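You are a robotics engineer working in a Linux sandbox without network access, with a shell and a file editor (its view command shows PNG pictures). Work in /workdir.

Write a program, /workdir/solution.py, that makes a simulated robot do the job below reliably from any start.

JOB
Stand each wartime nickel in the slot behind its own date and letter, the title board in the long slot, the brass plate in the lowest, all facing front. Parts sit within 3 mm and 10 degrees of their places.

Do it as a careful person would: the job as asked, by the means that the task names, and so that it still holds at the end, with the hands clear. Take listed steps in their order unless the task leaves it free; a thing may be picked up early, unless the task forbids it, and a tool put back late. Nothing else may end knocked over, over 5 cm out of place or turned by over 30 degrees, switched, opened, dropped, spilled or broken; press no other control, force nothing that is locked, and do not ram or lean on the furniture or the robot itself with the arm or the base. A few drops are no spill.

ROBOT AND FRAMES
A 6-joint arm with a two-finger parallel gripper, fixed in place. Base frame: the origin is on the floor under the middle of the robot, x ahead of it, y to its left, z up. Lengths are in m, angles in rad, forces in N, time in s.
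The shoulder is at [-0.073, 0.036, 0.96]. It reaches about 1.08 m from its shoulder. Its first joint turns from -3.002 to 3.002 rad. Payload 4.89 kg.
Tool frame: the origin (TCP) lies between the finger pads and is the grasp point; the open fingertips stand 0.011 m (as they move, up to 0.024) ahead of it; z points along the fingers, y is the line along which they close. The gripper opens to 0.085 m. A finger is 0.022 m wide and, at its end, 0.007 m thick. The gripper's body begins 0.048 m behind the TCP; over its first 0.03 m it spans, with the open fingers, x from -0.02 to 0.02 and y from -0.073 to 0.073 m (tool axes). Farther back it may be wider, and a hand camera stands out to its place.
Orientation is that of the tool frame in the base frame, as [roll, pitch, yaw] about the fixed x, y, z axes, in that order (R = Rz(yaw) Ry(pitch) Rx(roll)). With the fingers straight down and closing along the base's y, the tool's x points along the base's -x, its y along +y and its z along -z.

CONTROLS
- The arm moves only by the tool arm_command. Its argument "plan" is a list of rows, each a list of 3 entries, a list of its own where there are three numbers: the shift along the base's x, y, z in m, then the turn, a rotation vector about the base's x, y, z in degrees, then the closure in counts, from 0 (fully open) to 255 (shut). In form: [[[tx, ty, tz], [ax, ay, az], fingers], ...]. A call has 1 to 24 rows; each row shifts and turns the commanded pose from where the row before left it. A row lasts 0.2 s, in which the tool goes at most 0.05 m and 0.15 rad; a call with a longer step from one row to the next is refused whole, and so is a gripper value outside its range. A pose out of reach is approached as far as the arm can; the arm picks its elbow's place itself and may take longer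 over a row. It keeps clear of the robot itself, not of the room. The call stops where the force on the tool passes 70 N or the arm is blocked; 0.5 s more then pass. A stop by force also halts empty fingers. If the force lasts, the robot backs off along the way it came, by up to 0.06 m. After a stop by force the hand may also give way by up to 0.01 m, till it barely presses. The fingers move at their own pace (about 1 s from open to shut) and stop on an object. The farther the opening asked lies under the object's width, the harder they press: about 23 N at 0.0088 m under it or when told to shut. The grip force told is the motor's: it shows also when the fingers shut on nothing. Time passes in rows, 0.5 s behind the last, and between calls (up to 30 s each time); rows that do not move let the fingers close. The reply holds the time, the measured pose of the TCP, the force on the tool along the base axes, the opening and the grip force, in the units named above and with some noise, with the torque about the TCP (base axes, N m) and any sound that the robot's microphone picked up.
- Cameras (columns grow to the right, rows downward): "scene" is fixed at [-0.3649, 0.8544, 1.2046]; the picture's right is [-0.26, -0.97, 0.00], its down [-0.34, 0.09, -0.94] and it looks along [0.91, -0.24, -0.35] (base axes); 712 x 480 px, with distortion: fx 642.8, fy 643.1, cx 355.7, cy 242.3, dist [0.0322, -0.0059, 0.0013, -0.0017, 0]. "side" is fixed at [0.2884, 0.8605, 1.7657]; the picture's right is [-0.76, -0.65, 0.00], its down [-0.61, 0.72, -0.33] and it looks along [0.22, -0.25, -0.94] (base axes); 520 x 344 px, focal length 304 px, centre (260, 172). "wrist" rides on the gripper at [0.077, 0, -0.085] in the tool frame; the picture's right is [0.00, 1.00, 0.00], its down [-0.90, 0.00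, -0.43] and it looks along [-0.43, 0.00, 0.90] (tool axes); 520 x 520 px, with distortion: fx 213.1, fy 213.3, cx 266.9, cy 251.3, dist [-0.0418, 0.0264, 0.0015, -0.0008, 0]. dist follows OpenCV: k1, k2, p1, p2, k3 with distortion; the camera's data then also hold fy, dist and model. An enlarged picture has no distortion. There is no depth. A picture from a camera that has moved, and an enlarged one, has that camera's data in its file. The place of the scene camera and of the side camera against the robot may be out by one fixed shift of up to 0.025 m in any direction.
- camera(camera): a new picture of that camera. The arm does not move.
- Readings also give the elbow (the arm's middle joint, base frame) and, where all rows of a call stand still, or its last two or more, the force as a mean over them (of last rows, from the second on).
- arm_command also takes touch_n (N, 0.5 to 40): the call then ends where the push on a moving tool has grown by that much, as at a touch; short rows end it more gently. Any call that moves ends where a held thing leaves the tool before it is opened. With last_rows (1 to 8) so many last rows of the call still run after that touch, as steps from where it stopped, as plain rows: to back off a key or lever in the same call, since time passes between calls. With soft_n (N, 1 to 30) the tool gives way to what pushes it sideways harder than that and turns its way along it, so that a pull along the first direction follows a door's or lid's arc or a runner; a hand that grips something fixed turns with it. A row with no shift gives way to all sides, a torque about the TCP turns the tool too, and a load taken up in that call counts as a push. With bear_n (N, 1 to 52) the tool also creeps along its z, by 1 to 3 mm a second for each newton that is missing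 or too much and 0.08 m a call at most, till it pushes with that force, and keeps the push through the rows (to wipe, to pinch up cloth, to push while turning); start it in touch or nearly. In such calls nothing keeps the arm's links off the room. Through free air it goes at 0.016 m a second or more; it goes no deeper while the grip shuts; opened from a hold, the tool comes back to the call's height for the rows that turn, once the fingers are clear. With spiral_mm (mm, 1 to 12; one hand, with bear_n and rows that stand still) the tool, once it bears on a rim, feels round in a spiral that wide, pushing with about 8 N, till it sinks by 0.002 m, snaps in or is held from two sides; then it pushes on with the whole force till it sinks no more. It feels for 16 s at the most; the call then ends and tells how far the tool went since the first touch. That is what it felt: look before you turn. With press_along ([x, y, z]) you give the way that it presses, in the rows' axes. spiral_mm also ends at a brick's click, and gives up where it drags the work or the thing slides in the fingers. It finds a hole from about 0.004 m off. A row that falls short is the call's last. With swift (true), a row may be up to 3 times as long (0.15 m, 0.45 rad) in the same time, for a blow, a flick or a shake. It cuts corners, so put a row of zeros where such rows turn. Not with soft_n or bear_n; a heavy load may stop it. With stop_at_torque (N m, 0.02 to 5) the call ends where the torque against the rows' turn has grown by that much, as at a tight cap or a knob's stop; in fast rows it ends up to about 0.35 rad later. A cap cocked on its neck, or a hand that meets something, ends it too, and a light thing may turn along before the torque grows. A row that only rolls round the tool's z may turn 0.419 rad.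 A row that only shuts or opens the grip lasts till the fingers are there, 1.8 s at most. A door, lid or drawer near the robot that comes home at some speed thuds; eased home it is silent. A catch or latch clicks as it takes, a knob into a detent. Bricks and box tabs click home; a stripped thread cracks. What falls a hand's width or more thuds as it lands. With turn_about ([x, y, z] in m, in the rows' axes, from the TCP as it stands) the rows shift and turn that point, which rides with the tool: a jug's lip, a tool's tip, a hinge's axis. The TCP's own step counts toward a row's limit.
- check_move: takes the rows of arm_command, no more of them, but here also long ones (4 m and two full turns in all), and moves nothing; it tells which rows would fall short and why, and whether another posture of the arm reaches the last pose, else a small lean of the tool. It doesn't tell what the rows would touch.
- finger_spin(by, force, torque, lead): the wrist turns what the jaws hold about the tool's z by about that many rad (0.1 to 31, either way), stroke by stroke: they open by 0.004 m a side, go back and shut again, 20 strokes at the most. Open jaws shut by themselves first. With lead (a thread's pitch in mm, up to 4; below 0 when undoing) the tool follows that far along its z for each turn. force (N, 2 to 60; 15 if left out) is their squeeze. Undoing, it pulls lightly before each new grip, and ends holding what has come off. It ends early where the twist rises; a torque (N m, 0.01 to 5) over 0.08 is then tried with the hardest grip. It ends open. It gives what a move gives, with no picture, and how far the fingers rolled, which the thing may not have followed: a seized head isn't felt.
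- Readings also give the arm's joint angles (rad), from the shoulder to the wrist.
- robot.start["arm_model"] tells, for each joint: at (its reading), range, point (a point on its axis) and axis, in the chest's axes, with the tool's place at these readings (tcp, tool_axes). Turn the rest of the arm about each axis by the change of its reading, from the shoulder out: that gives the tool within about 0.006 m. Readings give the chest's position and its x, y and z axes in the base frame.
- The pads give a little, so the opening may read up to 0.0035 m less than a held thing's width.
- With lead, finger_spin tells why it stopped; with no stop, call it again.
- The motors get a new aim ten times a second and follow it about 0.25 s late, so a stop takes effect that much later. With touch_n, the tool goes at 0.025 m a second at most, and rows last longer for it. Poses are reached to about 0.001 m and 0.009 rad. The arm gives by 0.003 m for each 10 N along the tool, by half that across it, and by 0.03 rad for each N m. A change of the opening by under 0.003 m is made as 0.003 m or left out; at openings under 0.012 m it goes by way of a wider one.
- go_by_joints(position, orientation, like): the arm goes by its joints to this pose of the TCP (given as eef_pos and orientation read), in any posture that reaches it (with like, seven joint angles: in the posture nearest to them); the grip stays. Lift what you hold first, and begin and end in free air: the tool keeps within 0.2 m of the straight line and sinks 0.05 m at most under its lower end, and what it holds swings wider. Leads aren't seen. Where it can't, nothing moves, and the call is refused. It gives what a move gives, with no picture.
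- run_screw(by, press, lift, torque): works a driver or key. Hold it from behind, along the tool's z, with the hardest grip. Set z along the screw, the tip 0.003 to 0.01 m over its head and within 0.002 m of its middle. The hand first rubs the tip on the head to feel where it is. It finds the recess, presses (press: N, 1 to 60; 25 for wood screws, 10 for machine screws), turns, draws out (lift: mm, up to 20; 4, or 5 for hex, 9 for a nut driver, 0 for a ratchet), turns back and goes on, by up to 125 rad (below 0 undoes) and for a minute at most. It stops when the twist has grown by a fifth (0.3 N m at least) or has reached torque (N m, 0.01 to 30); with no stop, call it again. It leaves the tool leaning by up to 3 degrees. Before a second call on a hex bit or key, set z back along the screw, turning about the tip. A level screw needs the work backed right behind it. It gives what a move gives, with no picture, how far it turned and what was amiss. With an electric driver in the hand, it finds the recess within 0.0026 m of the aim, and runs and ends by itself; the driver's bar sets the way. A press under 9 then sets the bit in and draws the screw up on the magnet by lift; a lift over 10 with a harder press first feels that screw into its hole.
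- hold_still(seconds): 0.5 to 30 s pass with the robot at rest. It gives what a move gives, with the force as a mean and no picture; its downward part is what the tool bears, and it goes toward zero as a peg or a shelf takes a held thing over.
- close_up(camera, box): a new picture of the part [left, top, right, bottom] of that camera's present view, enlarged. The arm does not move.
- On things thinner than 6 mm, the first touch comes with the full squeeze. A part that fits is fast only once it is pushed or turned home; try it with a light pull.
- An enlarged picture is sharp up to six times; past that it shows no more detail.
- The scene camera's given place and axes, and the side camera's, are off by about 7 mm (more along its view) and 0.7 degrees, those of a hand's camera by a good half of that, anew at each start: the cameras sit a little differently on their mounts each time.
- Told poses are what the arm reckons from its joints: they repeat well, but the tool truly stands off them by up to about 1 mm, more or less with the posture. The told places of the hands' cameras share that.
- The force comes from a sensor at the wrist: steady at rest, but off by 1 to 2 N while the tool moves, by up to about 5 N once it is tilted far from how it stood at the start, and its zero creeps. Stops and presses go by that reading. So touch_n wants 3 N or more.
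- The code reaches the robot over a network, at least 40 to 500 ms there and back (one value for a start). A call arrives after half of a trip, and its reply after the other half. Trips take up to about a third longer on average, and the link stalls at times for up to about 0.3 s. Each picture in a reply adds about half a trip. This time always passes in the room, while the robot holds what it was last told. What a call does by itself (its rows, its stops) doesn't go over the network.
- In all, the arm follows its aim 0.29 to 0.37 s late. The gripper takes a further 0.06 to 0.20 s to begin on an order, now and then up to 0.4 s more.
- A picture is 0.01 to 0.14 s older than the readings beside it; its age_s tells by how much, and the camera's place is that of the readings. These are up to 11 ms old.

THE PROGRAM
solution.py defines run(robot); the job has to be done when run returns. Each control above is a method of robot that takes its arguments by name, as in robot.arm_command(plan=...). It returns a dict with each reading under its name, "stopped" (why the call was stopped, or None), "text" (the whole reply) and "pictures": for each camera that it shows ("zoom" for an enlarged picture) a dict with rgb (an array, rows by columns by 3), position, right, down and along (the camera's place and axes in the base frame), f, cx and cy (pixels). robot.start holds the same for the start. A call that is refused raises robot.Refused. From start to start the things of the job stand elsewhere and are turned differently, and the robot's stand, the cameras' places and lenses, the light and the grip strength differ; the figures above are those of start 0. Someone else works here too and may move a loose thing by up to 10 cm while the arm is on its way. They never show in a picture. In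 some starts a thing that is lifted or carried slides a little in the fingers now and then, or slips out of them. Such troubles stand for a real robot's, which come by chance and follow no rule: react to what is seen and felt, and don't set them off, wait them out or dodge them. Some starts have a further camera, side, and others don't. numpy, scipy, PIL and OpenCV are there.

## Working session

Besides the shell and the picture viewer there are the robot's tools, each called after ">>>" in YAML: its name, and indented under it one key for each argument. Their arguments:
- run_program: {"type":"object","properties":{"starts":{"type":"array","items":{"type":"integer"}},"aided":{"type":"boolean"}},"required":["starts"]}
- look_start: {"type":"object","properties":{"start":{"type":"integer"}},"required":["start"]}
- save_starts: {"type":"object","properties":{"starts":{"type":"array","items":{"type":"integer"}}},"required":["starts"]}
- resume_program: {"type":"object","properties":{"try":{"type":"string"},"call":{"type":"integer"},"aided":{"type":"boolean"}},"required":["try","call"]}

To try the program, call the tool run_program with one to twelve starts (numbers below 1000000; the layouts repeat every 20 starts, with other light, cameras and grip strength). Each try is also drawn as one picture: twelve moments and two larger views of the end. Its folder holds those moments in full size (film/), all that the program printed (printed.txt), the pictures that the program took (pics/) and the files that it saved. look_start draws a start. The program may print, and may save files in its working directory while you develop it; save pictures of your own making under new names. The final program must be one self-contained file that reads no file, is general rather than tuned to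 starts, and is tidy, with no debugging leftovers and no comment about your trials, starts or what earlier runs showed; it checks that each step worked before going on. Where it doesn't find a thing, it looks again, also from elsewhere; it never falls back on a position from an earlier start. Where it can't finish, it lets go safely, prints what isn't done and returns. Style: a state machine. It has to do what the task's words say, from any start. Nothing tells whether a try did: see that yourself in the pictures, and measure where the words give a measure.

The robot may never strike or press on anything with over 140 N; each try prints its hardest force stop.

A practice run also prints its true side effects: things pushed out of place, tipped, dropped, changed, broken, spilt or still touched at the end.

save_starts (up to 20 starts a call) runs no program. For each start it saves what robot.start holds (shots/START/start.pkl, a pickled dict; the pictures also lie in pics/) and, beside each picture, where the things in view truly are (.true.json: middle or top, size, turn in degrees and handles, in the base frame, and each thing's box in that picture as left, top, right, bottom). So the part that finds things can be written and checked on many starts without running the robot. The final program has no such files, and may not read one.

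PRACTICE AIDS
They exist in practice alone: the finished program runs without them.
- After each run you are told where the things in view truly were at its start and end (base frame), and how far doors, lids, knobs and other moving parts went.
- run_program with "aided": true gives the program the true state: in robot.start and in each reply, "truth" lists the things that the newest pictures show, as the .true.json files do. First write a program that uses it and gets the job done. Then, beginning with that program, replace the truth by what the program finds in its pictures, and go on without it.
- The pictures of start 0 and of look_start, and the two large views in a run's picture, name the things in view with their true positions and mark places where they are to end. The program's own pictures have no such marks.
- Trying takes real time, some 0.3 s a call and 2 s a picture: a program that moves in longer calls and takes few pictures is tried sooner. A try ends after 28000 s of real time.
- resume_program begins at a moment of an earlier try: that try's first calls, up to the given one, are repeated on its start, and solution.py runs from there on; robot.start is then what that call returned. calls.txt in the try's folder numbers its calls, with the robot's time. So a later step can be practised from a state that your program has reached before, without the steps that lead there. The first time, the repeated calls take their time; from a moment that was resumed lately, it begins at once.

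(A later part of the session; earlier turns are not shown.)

>>> run_program:
  starts: [430,431,432,433,434,435,436,437,438,439,440,441]
  aided: true

```text
start 430: the program ran to its end; ended at 1387 s after 554 calls; force stops 0; side effects: none; picture: runs/031_start430/film.png
truly, at the start (base frame, m): stepped coin stand middle [0.546, 0.618, 0.796], turned 117.0 degrees; wartime nickel holder middle [0.646, 0.391, 0.793], turned -47.0 degrees; wartime nickel holder middle [0.224, 0.748, 0.793], turned -40.0 degrees; wartime nickel holder middle [0.651, 0.287, 0.793], turned -47.0 degrees; wartime nickel holder middle [0.206, 0.85, 0.793], turned -40.0 degrees; wartime nickel holder middle [0.328, 0.747, 0.793], turned -40.0 degrees; wartime nickel holder middle [0.7, 0.332, 0.793], turned -47.0 degrees; wartime nickel holder middle [0.163, 0.8, 0.793], turned -40.0 degrees; wartime nickel holder middle [0.597, 0.346, 0.793], turned -47.0 degrees; wartime nickel holder middle [0.706, 0.228, 0.793], turned -47.0 degrees; wartime nickel holder middle [0.285, 0.696, 0.793], turned -40.0 degrees; wartime nickel holder middle [0.267, 0.798, 0.793], turned -40.0 degrees; title board middle [0.752, 0.379, 0.81], turned -47.0 degrees; brass plate middle [0.312, 0.852, 0.782], turned -40.0 degrees
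truly, at the end (base frame, m): stepped coin stand middle [0.546, 0.618, 0.796], turned 117.0 degrees; wartime nickel holder middle [0.629, 0.554, 0.808], turned 117.0 degrees; wartime nickel holder middle [0.601, 0.61, 0.808], turned 117.0 degrees; wartime nickel holder middle [0.572, 0.666, 0.808], turned 117.0 degrees; wartime nickel holder middle [0.543, 0.722, 0.808], turned 117.0 degrees; wartime nickel holder middle [0.586, 0.532, 0.827], turned 117.0 degrees; wartime nickel holder middle [0.557, 0.588, 0.827], turned 117.0 degrees; wartime nickel holder middle [0.529, 0.644, 0.827], turned 117.0 degrees; wartime nickel holder middle [0.5, 0.7, 0.827], turned 117.0 degrees; wartime nickel holder middle [0.529, 0.539, 0.847], turned 117.0 degrees; wartime nickel holder middle [0.5, 0.594, 0.847], turned 117.0 degrees; wartime nickel holder middle [0.472, 0.65, 0.847], turned 117.0 degrees; title board middle [0.468, 0.578, 0.855], turned 117.0 degrees; brass plate middle [0.624, 0.657, 0.782], turned 117.0 degrees; nickel middle [0.794, 0.69, 0.763], turned -40.0 degrees; nickel middle [0.777, 0.707, 0.763], turned -30.0 degrees
truly, parts that move: scale tare button slides from 0 (shut) to 2 (open) mm: -0 at the start, -0 to -0 on the way, -0 at the end
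All parts stand in their slots.

start 431: the program ran to its end; ended at 1595 s after 634 calls; force stops 0; side effects: none; picture: runs/031_start431/film.png
truly, at the start (base frame, m): stepped coin stand middle [0.529, 0.641, 0.796], turned 61.0 degrees; wartime nickel holder middle [0.662, 0.494, 0.793], turned -47.0 degrees; wartime nickel holder middle [0.246, 0.791, 0.793], turned -43.0 degrees; wartime nickel holder middle [0.669, 0.39, 0.793], turned -47.0 degrees; wartime nickel holder middle [0.232, 0.893, 0.793], turned -43.0 degrees; wartime nickel holder middle [0.35, 0.785, 0.793], turned -43.0 degrees; wartime nickel holder middle [0.717, 0.435, 0.793], turned -47.0 degrees; wartime nickel holder middle [0.187, 0.845, 0.793], turned -43.0 degrees; wartime nickel holder middle [0.614, 0.448, 0.793], turned -47.0 degrees; wartime nickel holder middle [0.724, 0.332, 0.793], turned -47.0 degrees; wartime nickel holder middle [0.305, 0.737, 0.793], turned -43.0 degrees; wartime nickel holder middle [0.291, 0.839, 0.793], turned -43.0 degrees; title board middle [0.768, 0.483, 0.81], turned -47.0 degrees; brass plate middle [0.338, 0.891, 0.782], turned -43.0 degrees
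truly, at the end (base frame, m): stepped coin stand middle [0.529, 0.641, 0.796], turned 61.0 degrees; wartime nickel holder middle [0.523, 0.536, 0.808], turned 61.0 degrees; wartime nickel holder middle [0.554, 0.59, 0.808], turned 61.0 degrees; wartime nickel holder middle [0.584, 0.646, 0.808], turned 61.0 degrees; wartime nickel holder middle [0.615, 0.701, 0.808], turned 61.0 degrees; wartime nickel holder middle [0.481, 0.558, 0.827], turned 61.0 degrees; wartime nickel holder middle [0.511, 0.614, 0.827], turned 61.0 degrees; wartime nickel holder middle [0.542, 0.669, 0.827], turned 61.0 degrees; wartime nickel holder middle [0.572, 0.724, 0.827], turned 61.0 degrees; wartime nickel holder middle [0.454, 0.61, 0.847], turned 61.0 degrees; wartime nickel holder middle [0.484, 0.665, 0.847], turned 61.0 degrees; wartime nickel holder middle [0.515, 0.72, 0.847], turned 61.0 degrees; title board middle [0.453, 0.683, 0.855], turned 61.0 degrees; brass plate middle [0.606, 0.598, 0.783], turned 61.0 degrees; second nickel board middle [0.718, 0.436, 0.774], turned -47.0 degrees; nickel middle [0.834, 0.725, 0.763], turned -45.0 degrees
truly, parts that move: scale tare button slides from 0 (shut) to 2 (open) mm: -0 at the start, -0 to -0 on the way, -0 at the end
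All parts stand in their slots.

start 432: the program crashed; ended at 3781 s after 1701 calls; force stops 0; side effects: wnp on the floor; wnp on the floor; picture: runs/031_start432/film.png
truly, at the start (base frame, m): stepped coin stand middle [0.485, 0.644, 0.795], turned -51.0 degrees; wartime nickel holder middle [0.655, 0.451, 0.793], turned -37.0 degrees; wartime nickel holder middle [0.248, 0.801, 0.793], turned -42.0 degrees; wartime nickel holder middle [0.678, 0.35, 0.793], turned -37.0 degrees; wartime nickel holder middle [0.232, 0.904, 0.793], turned -42.0 degrees; wartime nickel holder middle [0.352, 0.797, 0.793], turned -42.0 degrees; wartime nickel holder middle [0.718, 0.403, 0.793], turned -37.0 degrees; wartime nickel holder middle [0.188, 0.854, 0.793], turned -42.0 degrees; wartime nickel holder middle [0.615, 0.398, 0.793], turned -37.0 degrees; wartime nickel holder middle [0.742, 0.302, 0.793], turned -37.0 degrees; wartime nickel holder middle [0.308, 0.748, 0.793], turned -42.0 degrees; wartime nickel holder middle [0.292, 0.85, 0.793], turned -42.0 degrees; title board middle [0.761, 0.458, 0.81], turned -37.0 degrees; brass plate middle [0.339, 0.902, 0.782], turned -42.0 degrees; second nickel board middle [0.72, 0.404, 0.774], turned -37.0 degrees
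truly, at the end (base frame, m): stepped coin stand middle [0.485, 0.644, 0.795], turned -51.0 degrees; wartime nickel holder middle [0.389, 0.688, 0.806], turned -51.0 degrees; wartime nickel holder middle [0.431, 0.641, 0.806], turned -51.0 degrees; wartime nickel holder middle [0.469, 0.59, 0.806], turned -51.0 degrees; wartime nickel holder middle [0.508, 0.541, 0.806], turned -51.0 degrees; wartime nickel holder middle [0.427, 0.718, 0.826], turned -51.0 degrees; wartime nickel holder middle [0.164, 0.227, 0.003], turned 59.0 degrees; wartime nickel holder middle [0.188, 0.855, 0.793], turned -42.0 degrees; wartime nickel holder middle [0.615, 0.398, 0.793], turned -37.0 degrees; wartime nickel holder middle [0.292, 0.116, 0.003], turned 72.0 degrees; wartime nickel holder middle [0.524, 0.675, 0.846], turned -51.0 degrees; wartime nickel holder middle [0.563, 0.626, 0.846], turned -51.0 degrees; title board middle [0.761, 0.458, 0.81], turned -37.0 degrees; brass plate middle [0.339, 0.902, 0.782], turned -42.0 degrees; first nickel board middle [0.293, 0.852, 0.768], turned -42.0 degrees; nickel middle [0.552, 0.995, 0.763], turned 30.0 degrees
truly, parts that move: scale tare button slides from 0 (shut) to 2 (open) mm: -0 at the start, -0 to -0 on the way, -0 at the end
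Traceback (most recent call last):
  File "solution.py", line 1996, in run
    state = job.step(state); p = job.part; extra = ""
  File "solution.py", line 1462, in step
    return state()
  File "solution.py", line 1643, in search
    found = self.locate(part, spot)
  File "solution.py", line 1656, in locate
    views = [self.view_from(place, area) for place in places]
             ~~~~~~~~~~~~~~^^^^^^^^^^^^^
  File "solution.py", line 1502, in view_from
    return self.eye.look(points)
           ~~~~~~~~~~~~~^^^^^^^^
  File "solution.py", line 991, in look
    reply = self.arm.robot.close_up(camera="wrist", box=box)
  File "solution.py", line 1952, in call
    if s.n > 1700 or _time.time() - _T0 > 3600: raise SystemError("dev budget spent")
                                                ^^^^^^^^^^^^^^^^^^^^^^^^^^^^^^^^^^^^^
SystemError: dev budget spent

start 433: the program ran to its end; ended at 1412 s after 591 calls; force stops 0; side effects: none; picture: runs/031_start433/film.png
truly, at the start (base frame, m): stepped coin stand middle [0.484, 0.515, 0.796], turned -151.0 degrees; wartime nickel holder middle [0.662, 0.328, 0.793], turned -50.0 degrees; wartime nickel holder middle [0.228, 0.657, 0.793], turned -42.0 degrees; wartime nickel holder middle [0.663, 0.225, 0.793], turned -50.0 degrees; wartime nickel holder middle [0.213, 0.759, 0.793], turned -42.0 degrees; wartime nickel holder middle [0.332, 0.653, 0.793], turned -42.0 degrees; wartime nickel holder middle [0.714, 0.267, 0.793], turned -50.0 degrees; wartime nickel holder middle [0.169, 0.71, 0.793], turned -42.0 degrees; wartime nickel holder middle [0.612, 0.286, 0.793], turned -50.0 degrees; wartime nickel holder middle [0.715, 0.164, 0.793], turned -50.0 degrees; wartime nickel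 holder middle [0.288, 0.603, 0.793], turned -42.0 degrees; wartime nickel holder middle [0.272, 0.706, 0.793], turned -42.0 degrees; title board middle [0.767, 0.312, 0.81], turned -50.0 degrees; brass plate middle [0.319, 0.758, 0.782], turned -42.0 degrees; second nickel board middle [0.715, 0.269, 0.774], turned -50.0 degrees
truly, at the end (base frame, m): stepped coin stand middle [0.484, 0.515, 0.796], turned -150.0 degrees; wartime nickel holder middle [0.544, 0.601, 0.808], turned -151.0 degrees; wartime nickel holder middle [0.489, 0.57, 0.808], turned -150.0 degrees; wartime nickel holder middle [0.434, 0.539, 0.808], turned -150.0 degrees; wartime nickel holder middle [0.379, 0.507, 0.808], turned -150.0 degrees; wartime nickel holder middle [0.568, 0.558, 0.827], turned -150.0 degrees; wartime nickel holder middle [0.512, 0.528, 0.827], turned -151.0 degrees; wartime nickel holder middle [0.458, 0.497, 0.827], turned -150.0 degrees; wartime nickel holder middle [0.403, 0.466, 0.827], turned -150.0 degrees; wartime nickel holder middle [0.565, 0.501, 0.847], turned -150.0 degrees; wartime nickel holder middle [0.51, 0.471, 0.847], turned -150.0 degrees; wartime nickel holder middle [0.455, 0.439, 0.847], turned -150.0 degrees; title board middle [0.527, 0.438, 0.855], turned -150.0 degrees; brass plate middle [0.441, 0.591, 0.783], turned -150.0 degrees; nickel middle [0.57, 0.839, 0.763], turned 25.0 degrees; nickel middle [0.59, 0.822, 0.763], turned 33.0 degrees
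All parts stand in their slots.

start 434: the program crashed; ended at 1422 s after 622 calls; force stops 0; side effects: none; picture: runs/031_start434/film.png
truly, at the start (base frame, m): stepped coin stand middle [0.554, 0.525, 0.795], turned -126.0 degrees; wartime nickel holder middle [0.698, 0.35, 0.793], turned -45.0 degrees; wartime nickel holder middle [0.293, 0.701, 0.793], turned -46.0 degrees; wartime nickel holder middle [0.708, 0.247, 0.793], turned -45.0 degrees; wartime nickel holder middle [0.284, 0.805, 0.793], turned -46.0 degrees; wartime nickel holder middle [0.396, 0.691, 0.793], turned -46.0 degrees; wartime nickel holder middle [0.754, 0.294, 0.793], turned -45.0 degrees; wartime nickel holder middle [0.237, 0.759, 0.793], turned -46.0 degrees; wartime nickel holder middle [0.651, 0.303, 0.793], turned -45.0 degrees; wartime nickel holder middle [0.765, 0.191, 0.793], turned -45.0 degrees; wartime nickel holder middle [0.349, 0.644, 0.793], turned -46.0 degrees; wartime nickel holder middle [0.34, 0.748, 0.793], turned -46.0 degrees; title board middle [0.804, 0.344, 0.81], turned -45.0 degrees; brass plate middle [0.39, 0.797, 0.782], turned -46.0 degrees; first nickel board middle [0.342, 0.749, 0.768], turned -46.0 degrees
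truly, at the end (base frame, m): stepped coin stand middle [0.554, 0.525, 0.795], turned -126.0 degrees; wartime nickel holder middle [0.572, 0.629, 0.807], turned -126.0 degrees; wartime nickel holder middle [0.537, 0.498, 0.826], turned -125.0 degrees; wartime nickel holder middle [0.5, 0.525, 0.806], turned -126.0 degrees; wartime nickel holder middle [0.463, 0.473, 0.806], turned -126.0 degrees; wartime nickel holder middle [0.61, 0.6, 0.827], turned -126.0 degrees; wartime nickel holder middle [0.574, 0.55, 0.827], turned -126.0 degrees; wartime nickel holder middle [0.401, 0.623, 0.785], turned -131.0 degrees; wartime nickel holder middle [0.5, 0.447, 0.826], turned -125.0 degrees; wartime nickel holder middle [0.63, 0.547, 0.847], turned -126.0 degrees; wartime nickel holder middle [0.594, 0.495, 0.846], turned -126.0 degrees; wartime nickel holder middle [0.558, 0.444, 0.846], turned -125.0 degrees; title board middle [0.623, 0.474, 0.855], turned -126.0 degrees; brass plate middle [0.482, 0.576, 0.78], turned -126.0 degrees; first nickel board middle [0.339, 0.747, 0.768], turned -46.0 degrees; nickel middle [0.68, 0.804, 0.763], turned 40.0 degrees
Traceback (most recent call last):
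  File "solution.py", line 1996, in run
    state = job.step(state); p = job.part; extra = ""
  File "solution.py", line 1462, in step
    return state()
  File "solution.py", line 1930, in inspect
    self.verify()
    ~~~~~~~~~~~^^
  File "solution.py", line 1895, in verify
    nearest = labels[np.argsort(np.linalg.norm(labels - part.pose[:3, 3], axis=1))[:4]]
                                                        ~~~~~~~~~^^^^^^^
TypeError: 'NoneType' object is not subscriptable

start 435: the program ran to its end; ended at 3274 s after 1345 calls; force stops 0; side effects: wns on the floor; picture: runs/031_start435/film.png
truly, at the start (base frame, m): stepped coin stand middle [0.55, 0.483, 0.795], turned -46.0 degrees; wartime nickel holder middle [0.734, 0.335, 0.793], turned -43.0 degrees; wartime nickel holder middle [0.302, 0.668, 0.793], turned -58.0 degrees; wartime nickel holder middle [0.747, 0.233, 0.793], turned -43.0 degrees; wartime nickel holder middle [0.314, 0.771, 0.793], turned -58.0 degrees; wartime nickel holder middle [0.4, 0.636, 0.793], turned -58.0 degrees; wartime nickel holder middle [0.792, 0.281, 0.793], turned -43.0 degrees; wartime nickel holder middle [0.259, 0.736, 0.793], turned -58.0 degrees; wartime nickel holder middle [0.689, 0.287, 0.793], turned -43.0 degrees; wartime nickel holder middle [0.805, 0.178, 0.793], turned -43.0 degrees; wartime nickel holder middle [0.344, 0.601, 0.793], turned -58.0 degrees; wartime nickel holder middle [0.357, 0.704, 0.793], turned -58.0 degrees; title board middle [0.84, 0.332, 0.81], turned -43.0 degrees; brass plate middle [0.416, 0.741, 0.782], turned -58.0 degrees; second nickel board middle [0.794, 0.282, 0.774], turned -43.0 degrees
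truly, at the end (base frame, m): stepped coin stand middle [0.55, 0.483, 0.795], turned -46.0 degrees; wartime nickel holder middle [0.451, 0.518, 0.806], turned -46.0 degrees; wartime nickel holder middle [0.495, 0.474, 0.806], turned -45.0 degrees; wartime nickel holder middle [0.539, 0.428, 0.806], turned -46.0 degrees; wartime nickel holder middle [0.583, 0.383, 0.806], turned -46.0 degrees; wartime nickel holder middle [0.486, 0.552, 0.826], turned -46.0 degrees; wartime nickel holder middle [0.53, 0.507, 0.826], turned -46.0 degrees; wartime nickel holder middle [0.574, 0.462, 0.826], turned -46.0 degrees; wartime nickel holder middle [0.617, 0.417, 0.826], turned -46.0 degrees; wartime nickel holder middle [0.542, 0.563, 0.846], turned -46.0 degrees; wartime nickel holder middle [0.586, 0.518, 0.846], turned -46.0 degrees; wartime nickel holder middle [0.506, 0.337, 0.003], turned 25.0 degrees; title board middle [0.612, 0.543, 0.854], turned -46.0 degrees; brass plate middle [0.487, 0.422, 0.78], turned -46.0 degrees; first nickel board middle [0.359, 0.705, 0.768], turned -58.0 degrees; second nickel board middle [0.794, 0.282, 0.774], turned -43.0 degrees
truly, parts that move: scale tare button slides from 0 (shut) to 2 (open) mm: -0 at the start, -0 to -0 on the way, -0 at the end; scale power button slides from 0 (shut) to 2 (open) mm: -0 at the start, -0 to -0 on the way, -0 at the end; coin case lid turns from 0 (shut) to 105 (open) degrees: -0 at the start, -0 to -0 on the way, -0 at the end
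Not done: 1945 S

start 436: the program ran to its end; ended at 2805 s after 1231 calls; force stops 0; side effects: wnp on the floor; picture: runs/031_start436/film.png
truly, at the start (base frame, m): stepped coin stand middle [0.521, 0.516, 0.795], turned -43.0 degrees; wartime nickel holder middle [0.698, 0.373, 0.793], turned -47.0 degrees; wartime nickel holder middle [0.247, 0.71, 0.793], turned -52.0 degrees; wartime nickel holder middle [0.704, 0.27, 0.793], turned -47.0 degrees; wartime nickel holder middle [0.25, 0.814, 0.793], turned -52.0 degrees; wartime nickel holder middle [0.348, 0.688, 0.793], turned -52.0 degrees; wartime nickel holder middle [0.752, 0.315, 0.793], turned -47.0 degrees; wartime nickel holder middle [0.198, 0.773, 0.793], turned -52.0 degrees; wartime nickel holder middle [0.649, 0.329, 0.793], turned -47.0 degrees; wartime nickel holder middle [0.758, 0.211, 0.793], turned -47.0 degrees; wartime nickel holder middle [0.296, 0.647, 0.793], turned -52.0 degrees; wartime nickel holder middle [0.299, 0.751, 0.793], turned -52.0 degrees; title board middle [0.804, 0.362, 0.81], turned -47.0 degrees; brass plate middle [0.354, 0.794, 0.782], turned -52.0 degrees
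truly, at the end (base frame, m): stepped coin stand middle [0.521, 0.516, 0.795], turned -43.0 degrees; wartime nickel holder middle [0.284, -0.143, 0.003], turned 178.0 degrees; wartime nickel holder middle [0.466, 0.503, 0.806], turned -43.0 degrees; wartime nickel holder middle [0.512, 0.461, 0.806], turned -43.0 degrees; wartime nickel holder middle [0.559, 0.418, 0.806], turned -43.0 degrees; wartime nickel holder middle [0.452, 0.581, 0.826], turned -43.0 degrees; wartime nickel holder middle [0.498, 0.538, 0.826], turned -43.0 degrees; wartime nickel holder middle [0.545, 0.496, 0.826], turned -43.0 degrees; wartime nickel holder middle [0.591, 0.453, 0.826], turned -43.0 degrees; wartime nickel holder middle [0.508, 0.596, 0.846], turned -43.0 degrees; wartime nickel holder middle [0.554, 0.553, 0.846], turned -43.0 degrees; wartime nickel holder middle [0.6, 0.51, 0.846], turned -43.0 degrees; title board middle [0.579, 0.579, 0.854], turned -43.0 degrees; brass plate middle [0.461, 0.451, 0.78], turned -43.0 degrees; second nickel board middle [0.754, 0.316, 0.774], turned -47.0 degrees; first nickel board middle [0.3, 0.752, 0.768], turned -52.0 degrees
Not done: 1942 P

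start 437: the program crashed; ended at 4157 s after 1701 calls; force stops 0; side effects: wnp on the floor; wnp on the floor; picture: runs/031_start437/film.png
truly, at the start (base frame, m): stepped coin stand middle [0.45, 0.668, 0.795], turned -47.0 degrees; wartime nickel holder middle [0.64, 0.504, 0.793], turned -42.0 degrees; wartime nickel holder middle [0.171, 0.839, 0.793], turned -46.0 degrees; wartime nickel holder middle [0.656, 0.402, 0.793], turned -42.0 degrees; wartime nickel holder middle [0.163, 0.942, 0.793], turned -46.0 degrees; wartime nickel holder middle [0.274, 0.828, 0.793], turned -46.0 degrees; wartime nickel holder middle [0.7, 0.451, 0.793], turned -42.0 degrees; wartime nickel holder middle [0.115, 0.896, 0.793], turned -46.0 degrees; wartime nickel holder middle [0.596, 0.455, 0.793], turned -42.0 degrees; wartime nickel holder middle [0.716, 0.349, 0.793], turned -42.0 degrees; wartime nickel holder middle [0.227, 0.782, 0.793], turned -46.0 degrees; wartime nickel holder middle [0.218, 0.885, 0.793], turned -46.0 degrees; title board middle [0.746, 0.503, 0.81], turned -42.0 degrees; brass plate middle [0.269, 0.934, 0.782], turned -46.0 degrees; second nickel board middle [0.701, 0.453, 0.774], turned -42.0 degrees
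truly, at the end (base frame, m): stepped coin stand middle [0.45, 0.668, 0.795], turned -47.0 degrees; wartime nickel holder middle [0.352, 0.705, 0.806], turned -46.0 degrees; wartime nickel holder middle [0.393, 0.658, 0.806], turned -47.0 degrees; wartime nickel holder middle [0.597, 0.804, 0.003], turned -134.0 degrees; wartime nickel holder middle [0.482, 0.568, 0.806], turned -46.0 degrees; wartime nickel holder middle [0.386, 0.738, 0.826], turned -47.0 degrees; wartime nickel holder middle [0.405, 0.677, 0.812], turned -47.0 degrees; wartime nickel holder middle [0.115, 0.896, 0.793], turned -46.0 degrees; wartime nickel holder middle [0.595, 0.454, 0.793], turned -42.0 degrees; wartime nickel holder middle [0.356, 0.081, 0.003], turned 101.0 degrees; wartime nickel holder middle [0.486, 0.703, 0.846], turned -47.0 degrees; wartime nickel holder middle [0.53, 0.657, 0.846], turned -46.0 degrees; title board middle [0.746, 0.502, 0.81], turned -42.0 degrees; brass plate middle [0.268, 0.933, 0.782], turned -46.0 degrees; second nickel board middle [0.7, 0.452, 0.774], turned -42.0 degrees; nickel middle [0.84, 0.691, 0.763], turned -35.0 degrees
Traceback (most recent call last):
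  File "solution.py", line 1996, in run
    state = job.step(state); p = job.part; extra = ""
  File "solution.py", line 1462, in step
    return state()
  File "solution.py", line 1643, in search
    found = self.locate(part, spot)
  File "solution.py", line 1656, in locate
    views = [self.view_from(place, area) for place in places]
             ~~~~~~~~~~~~~~^^^^^^^^^^^^^
  File "solution.py", line 1502, in view_from
    return self.eye.look(points)
           ~~~~~~~~~~~~~^^^^^^^^
  File "solution.py", line 991, in look
    reply = self.arm.robot.close_up(camera="wrist", box=box)
  File "solution.py", line 1952, in call
    if s.n > 1700 or _time.time() - _T0 > 3600: raise SystemError("dev budget spent")
                                                ^^^^^^^^^^^^^^^^^^^^^^^^^^^^^^^^^^^^^
SystemError: dev budget spent

start 438: the program ran to its end; ended at 1364 s after 628 calls; force stops 0; side effects: none; picture: runs/031_start438/film.png
truly, at the start (base frame, m): stepped coin stand middle [0.578, 0.55, 0.795], turned -44.0 degrees; wartime nickel holder middle [0.744, 0.409, 0.793], turned -49.0 degrees; wartime nickel holder middle [0.338, 0.719, 0.793], turned -52.0 degrees; wartime nickel holder middle [0.747, 0.305, 0.793], turned -49.0 degrees; wartime nickel holder middle [0.341, 0.822, 0.793], turned -52.0 degrees; wartime nickel holder middle [0.439, 0.696, 0.793], turned -52.0 degrees; wartime nickel holder middle [0.797, 0.349, 0.793], turned -49.0 degrees; wartime nickel holder middle [0.289, 0.781, 0.793], turned -52.0 degrees; wartime nickel holder middle [0.694, 0.366, 0.793], turned -49.0 degrees; wartime nickel holder middle [0.8, 0.245, 0.793], turned -49.0 degrees; wartime nickel holder middle [0.387, 0.656, 0.793],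 turned -52.0 degrees; wartime nickel holder middle [0.39, 0.759, 0.793], turned -52.0 degrees; title board middle [0.849, 0.395, 0.81], turned -49.0 degrees; brass plate middle [0.445, 0.803, 0.782], turned -52.0 degrees
truly, at the end (base frame, m): stepped coin stand middle [0.578, 0.55, 0.795], turned -44.0 degrees; wartime nickel holder middle [0.478, 0.583, 0.806], turned -44.0 degrees; wartime nickel holder middle [0.522, 0.539, 0.806], turned -44.0 degrees; wartime nickel holder middle [0.567, 0.495, 0.806], turned -45.0 degrees; wartime nickel holder middle [0.611, 0.449, 0.806], turned -44.0 degrees; wartime nickel holder middle [0.512, 0.617, 0.826], turned -45.0 degrees; wartime nickel holder middle [0.556, 0.573, 0.826], turned -44.0 degrees; wartime nickel holder middle [0.602, 0.528, 0.826], turned -44.0 degrees; wartime nickel holder middle [0.646, 0.485, 0.826], turned -45.0 degrees; wartime nickel holder middle [0.567, 0.629, 0.846], turned -44.0 degrees; wartime nickel holder middle [0.613, 0.585, 0.846], turned -44.0 degrees; wartime nickel holder middle [0.657, 0.541, 0.846], turned -45.0 degrees; title board middle [0.638, 0.611, 0.854], turned -45.0 degrees; brass plate middle [0.517, 0.487, 0.78], turned -44.0 degrees; first nickel board middle [0.385, 0.755, 0.768], turned -52.0 degrees; second nickel board middle [0.79, 0.343, 0.774], turned -49.0 degrees
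truly, parts that move: scale tare button slides from 0 (shut) to 2 (open) mm: -0 at the start, -0 to -0 on the way, -0 at the end
All parts stand in their slots.

start 439: the program ran to its end; ended at 1467 s after 724 calls; force stops 0; side effects: none; picture: runs/031_start439/film.png
truly, at the start (base frame, m): stepped coin stand middle [0.542, 0.585, 0.795], turned -43.0 degrees; wartime nickel holder middle [0.691, 0.43, 0.793], turned -40.0 degrees; wartime nickel holder middle [0.25, 0.77, 0.793], turned -37.0 degrees; wartime nickel holder middle [0.71, 0.328, 0.793], turned -40.0 degrees; wartime nickel holder middle [0.226, 0.871, 0.793], turned -37.0 degrees; wartime nickel holder middle [0.354, 0.775, 0.793], turned -37.0 degrees; wartime nickel holder middle [0.752, 0.378, 0.793], turned -40.0 degrees; wartime nickel holder middle [0.186, 0.818, 0.793], turned -37.0 degrees; wartime nickel holder middle [0.649, 0.379, 0.793], turned -40.0 degrees; wartime nickel holder middle [0.771, 0.276, 0.793], turned -40.0 degrees; wartime nickel holder middle [0.314, 0.722, 0.793], turned -37.0 degrees; wartime nickel holder middle [0.29, 0.823, 0.793], turned -37.0 degrees; title board middle [0.798, 0.431, 0.81], turned -40.0 degrees; brass plate middle [0.332, 0.879, 0.782], turned -37.0 degrees; second nickel board middle [0.754, 0.379, 0.774], turned -40.0 degrees
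truly, at the end (base frame, m): stepped coin stand middle [0.542, 0.585, 0.795], turned -43.0 degrees; wartime nickel holder middle [0.441, 0.616, 0.806], turned -43.0 degrees; wartime nickel holder middle [0.487, 0.572, 0.806], turned -43.0 degrees; wartime nickel holder middle [0.534, 0.53, 0.806], turned -43.0 degrees; wartime nickel holder middle [0.58, 0.487, 0.806], turned -43.0 degrees; wartime nickel holder middle [0.474, 0.651, 0.826], turned -43.0 degrees; wartime nickel holder middle [0.52, 0.607, 0.826], turned -43.0 degrees; wartime nickel holder middle [0.566, 0.565, 0.826], turned -43.0 degrees; wartime nickel holder middle [0.613, 0.522, 0.826], turned -44.0 degrees; wartime nickel holder middle [0.53, 0.664, 0.846], turned -43.0 degrees; wartime nickel holder middle [0.576, 0.622, 0.846], turned -43.0 degrees; wartime nickel holder middle [0.622, 0.578, 0.846], turned -43.0 degrees; title board middle [0.6, 0.648, 0.854], turned -43.0 degrees; brass plate middle [0.482, 0.52, 0.78], turned -43.0 degrees; first nickel board middle [0.291, 0.824, 0.768], turned -37.0 degrees
truly, parts that move: scale tare button slides from 0 (shut) to 2 (open) mm: -0 at the start, -0 to -0 on the way, -0 at the end
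All parts stand in their slots.

start 440: the program ran to its end; ended at 3750 s after 1667 calls; force stops 0; side effects: wns on the floor; wnp on the floor; picture: runs/031_start440/film.png
truly, at the start (base frame, m): stepped coin stand middle [0.515, 0.667, 0.795], turned -49.0 degrees; wartime nickel holder middle [0.675, 0.543, 0.793], turned -43.0 degrees; wartime nickel holder middle [0.271, 0.825, 0.793], turned -44.0 degrees; wartime nickel holder middle [0.688, 0.44, 0.793], turned -43.0 degrees; wartime nickel holder middle [0.26, 0.928, 0.793], turned -44.0 degrees; wartime nickel holder middle [0.374, 0.816, 0.793], turned -44.0 degrees; wartime nickel holder middle [0.733, 0.488, 0.793], turned -43.0 degrees; wartime nickel holder middle [0.214, 0.881, 0.793], turned -44.0 degrees; wartime nickel holder middle [0.63, 0.495, 0.793], turned -43.0 degrees; wartime nickel holder middle [0.746, 0.385, 0.793], turned -43.0 degrees; wartime nickel holder middle [0.328, 0.769, 0.793], turned -44.0 degrees; wartime nickel holder middle [0.317, 0.872, 0.793], turned -44.0 degrees; title board middle [0.782, 0.539, 0.81], turned -43.0 degrees; brass plate middle [0.366, 0.922, 0.782], turned -44.0 degrees
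truly, at the end (base frame, m): stepped coin stand middle [0.515, 0.667, 0.795], turned -49.0 degrees; wartime nickel holder middle [0.498, 0.645, 0.003], turned -158.0 degrees; wartime nickel holder middle [0.459, 0.661, 0.806], turned -49.0 degrees; wartime nickel holder middle [0.501, 0.613, 0.806], turned -49.0 degrees; wartime nickel holder middle [0.542, 0.565, 0.806], turned -49.0 degrees; wartime nickel holder middle [0.454, 0.74, 0.826], turned -49.0 degrees; wartime nickel holder middle [0.495, 0.692, 0.826], turned -49.0 degrees; wartime nickel holder middle [0.537, 0.645, 0.826], turned -49.0 degrees; wartime nickel holder middle [0.578, 0.597, 0.826], turned -49.0 degrees; wartime nickel holder middle [0.511, 0.748, 0.846], turned -49.0 degrees; wartime nickel holder middle [0.552, 0.7, 0.846], turned -49.0 degrees; wartime nickel holder middle [-0.381, 0.506, 0.003], turned -142.0 degrees; title board middle [0.58, 0.724, 0.854], turned -49.0 degrees; brass plate middle [0.448, 0.61, 0.78], turned -49.0 degrees; first nickel board middle [0.316, 0.871, 0.768], turned -44.0 degrees; second nickel board middle [0.73, 0.485, 0.774], turned -44.0 degrees
truly, parts that move: coin case lid turns from 0 (shut) to 105 (open) degrees: -0 at the start, -0 to -0 on the way, -0 at the end; scale tare button slides from 0 (shut) to 2 (open) mm: -0 at the start, -0 to -0 on the way, -0 at the end; scale power button slides from 0 (shut) to 2 (open) mm: -0 at the start, -0 to -0 on the way, -0 at the end
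Not done: 1942 P, 1945 S

start 441: the program ran to its end; ended at 1155 s after 524 calls; force stops 0; side effects: none; picture: runs/031_start441/film.png
truly, at the start (base frame, m): stepped coin stand middle [0.541, 0.603, 0.795], turned -50.0 degrees; wartime nickel holder middle [0.682, 0.411, 0.793], turned -47.0 degrees; wartime nickel holder middle [0.277, 0.751, 0.793], turned -33.0 degrees; wartime nickel holder middle [0.688, 0.308, 0.793], turned -47.0 degrees; wartime nickel holder middle [0.245, 0.85, 0.793], turned -33.0 degrees; wartime nickel holder middle [0.38, 0.763, 0.793], turned -33.0 degrees; wartime nickel holder middle [0.737, 0.353, 0.793], turned -47.0 degrees; wartime nickel holder middle [0.209, 0.794, 0.793], turned -33.0 degrees; wartime nickel holder middle [0.634, 0.366, 0.793], turned -47.0 degrees; wartime nickel holder middle [0.743, 0.249, 0.793], turned -47.0 degrees; wartime nickel holder middle [0.344, 0.708, 0.793], turned -33.0 degrees; wartime nickel holder middle [0.312, 0.806, 0.793], turned -33.0 degrees; title board middle [0.788, 0.4, 0.81], turned -47.0 degrees; brass plate middle [0.35, 0.865, 0.782], turned -33.0 degrees; second nickel board middle [0.738, 0.354, 0.774], turned -47.0 degrees
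truly, at the end (base frame, m): stepped coin stand middle [0.541, 0.603, 0.795], turned -50.0 degrees; wartime nickel holder middle [0.445, 0.646, 0.806], turned -49.0 degrees; wartime nickel holder middle [0.486, 0.597, 0.806], turned -50.0 degrees; wartime nickel holder middle [0.527, 0.549, 0.806], turned -49.0 degrees; wartime nickel holder middle [0.568, 0.501, 0.806], turned -49.0 degrees; wartime nickel holder middle [0.481, 0.677, 0.826], turned -49.0 degrees; wartime nickel holder middle [0.522, 0.629, 0.826], turned -49.0 degrees; wartime nickel holder middle [0.563, 0.581, 0.826], turned -49.0 degrees; wartime nickel holder middle [0.604, 0.533, 0.826], turned -49.0 degrees; wartime nickel holder middle [0.539, 0.683, 0.846], turned -50.0 degrees; wartime nickel holder middle [0.58, 0.636, 0.846], turned -50.0 degrees; wartime nickel holder middle [0.62, 0.587, 0.846], turned -49.0 degrees; title board middle [0.606, 0.659, 0.854], turned -50.0 degrees; brass plate middle [0.474, 0.546, 0.78], turned -50.0 degrees; first nickel board middle [0.313, 0.808, 0.768], turned -33.0 degrees; second nickel board middle [0.738, 0.353, 0.774], turned -47.0 degrees
All parts stand in their slots.
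```

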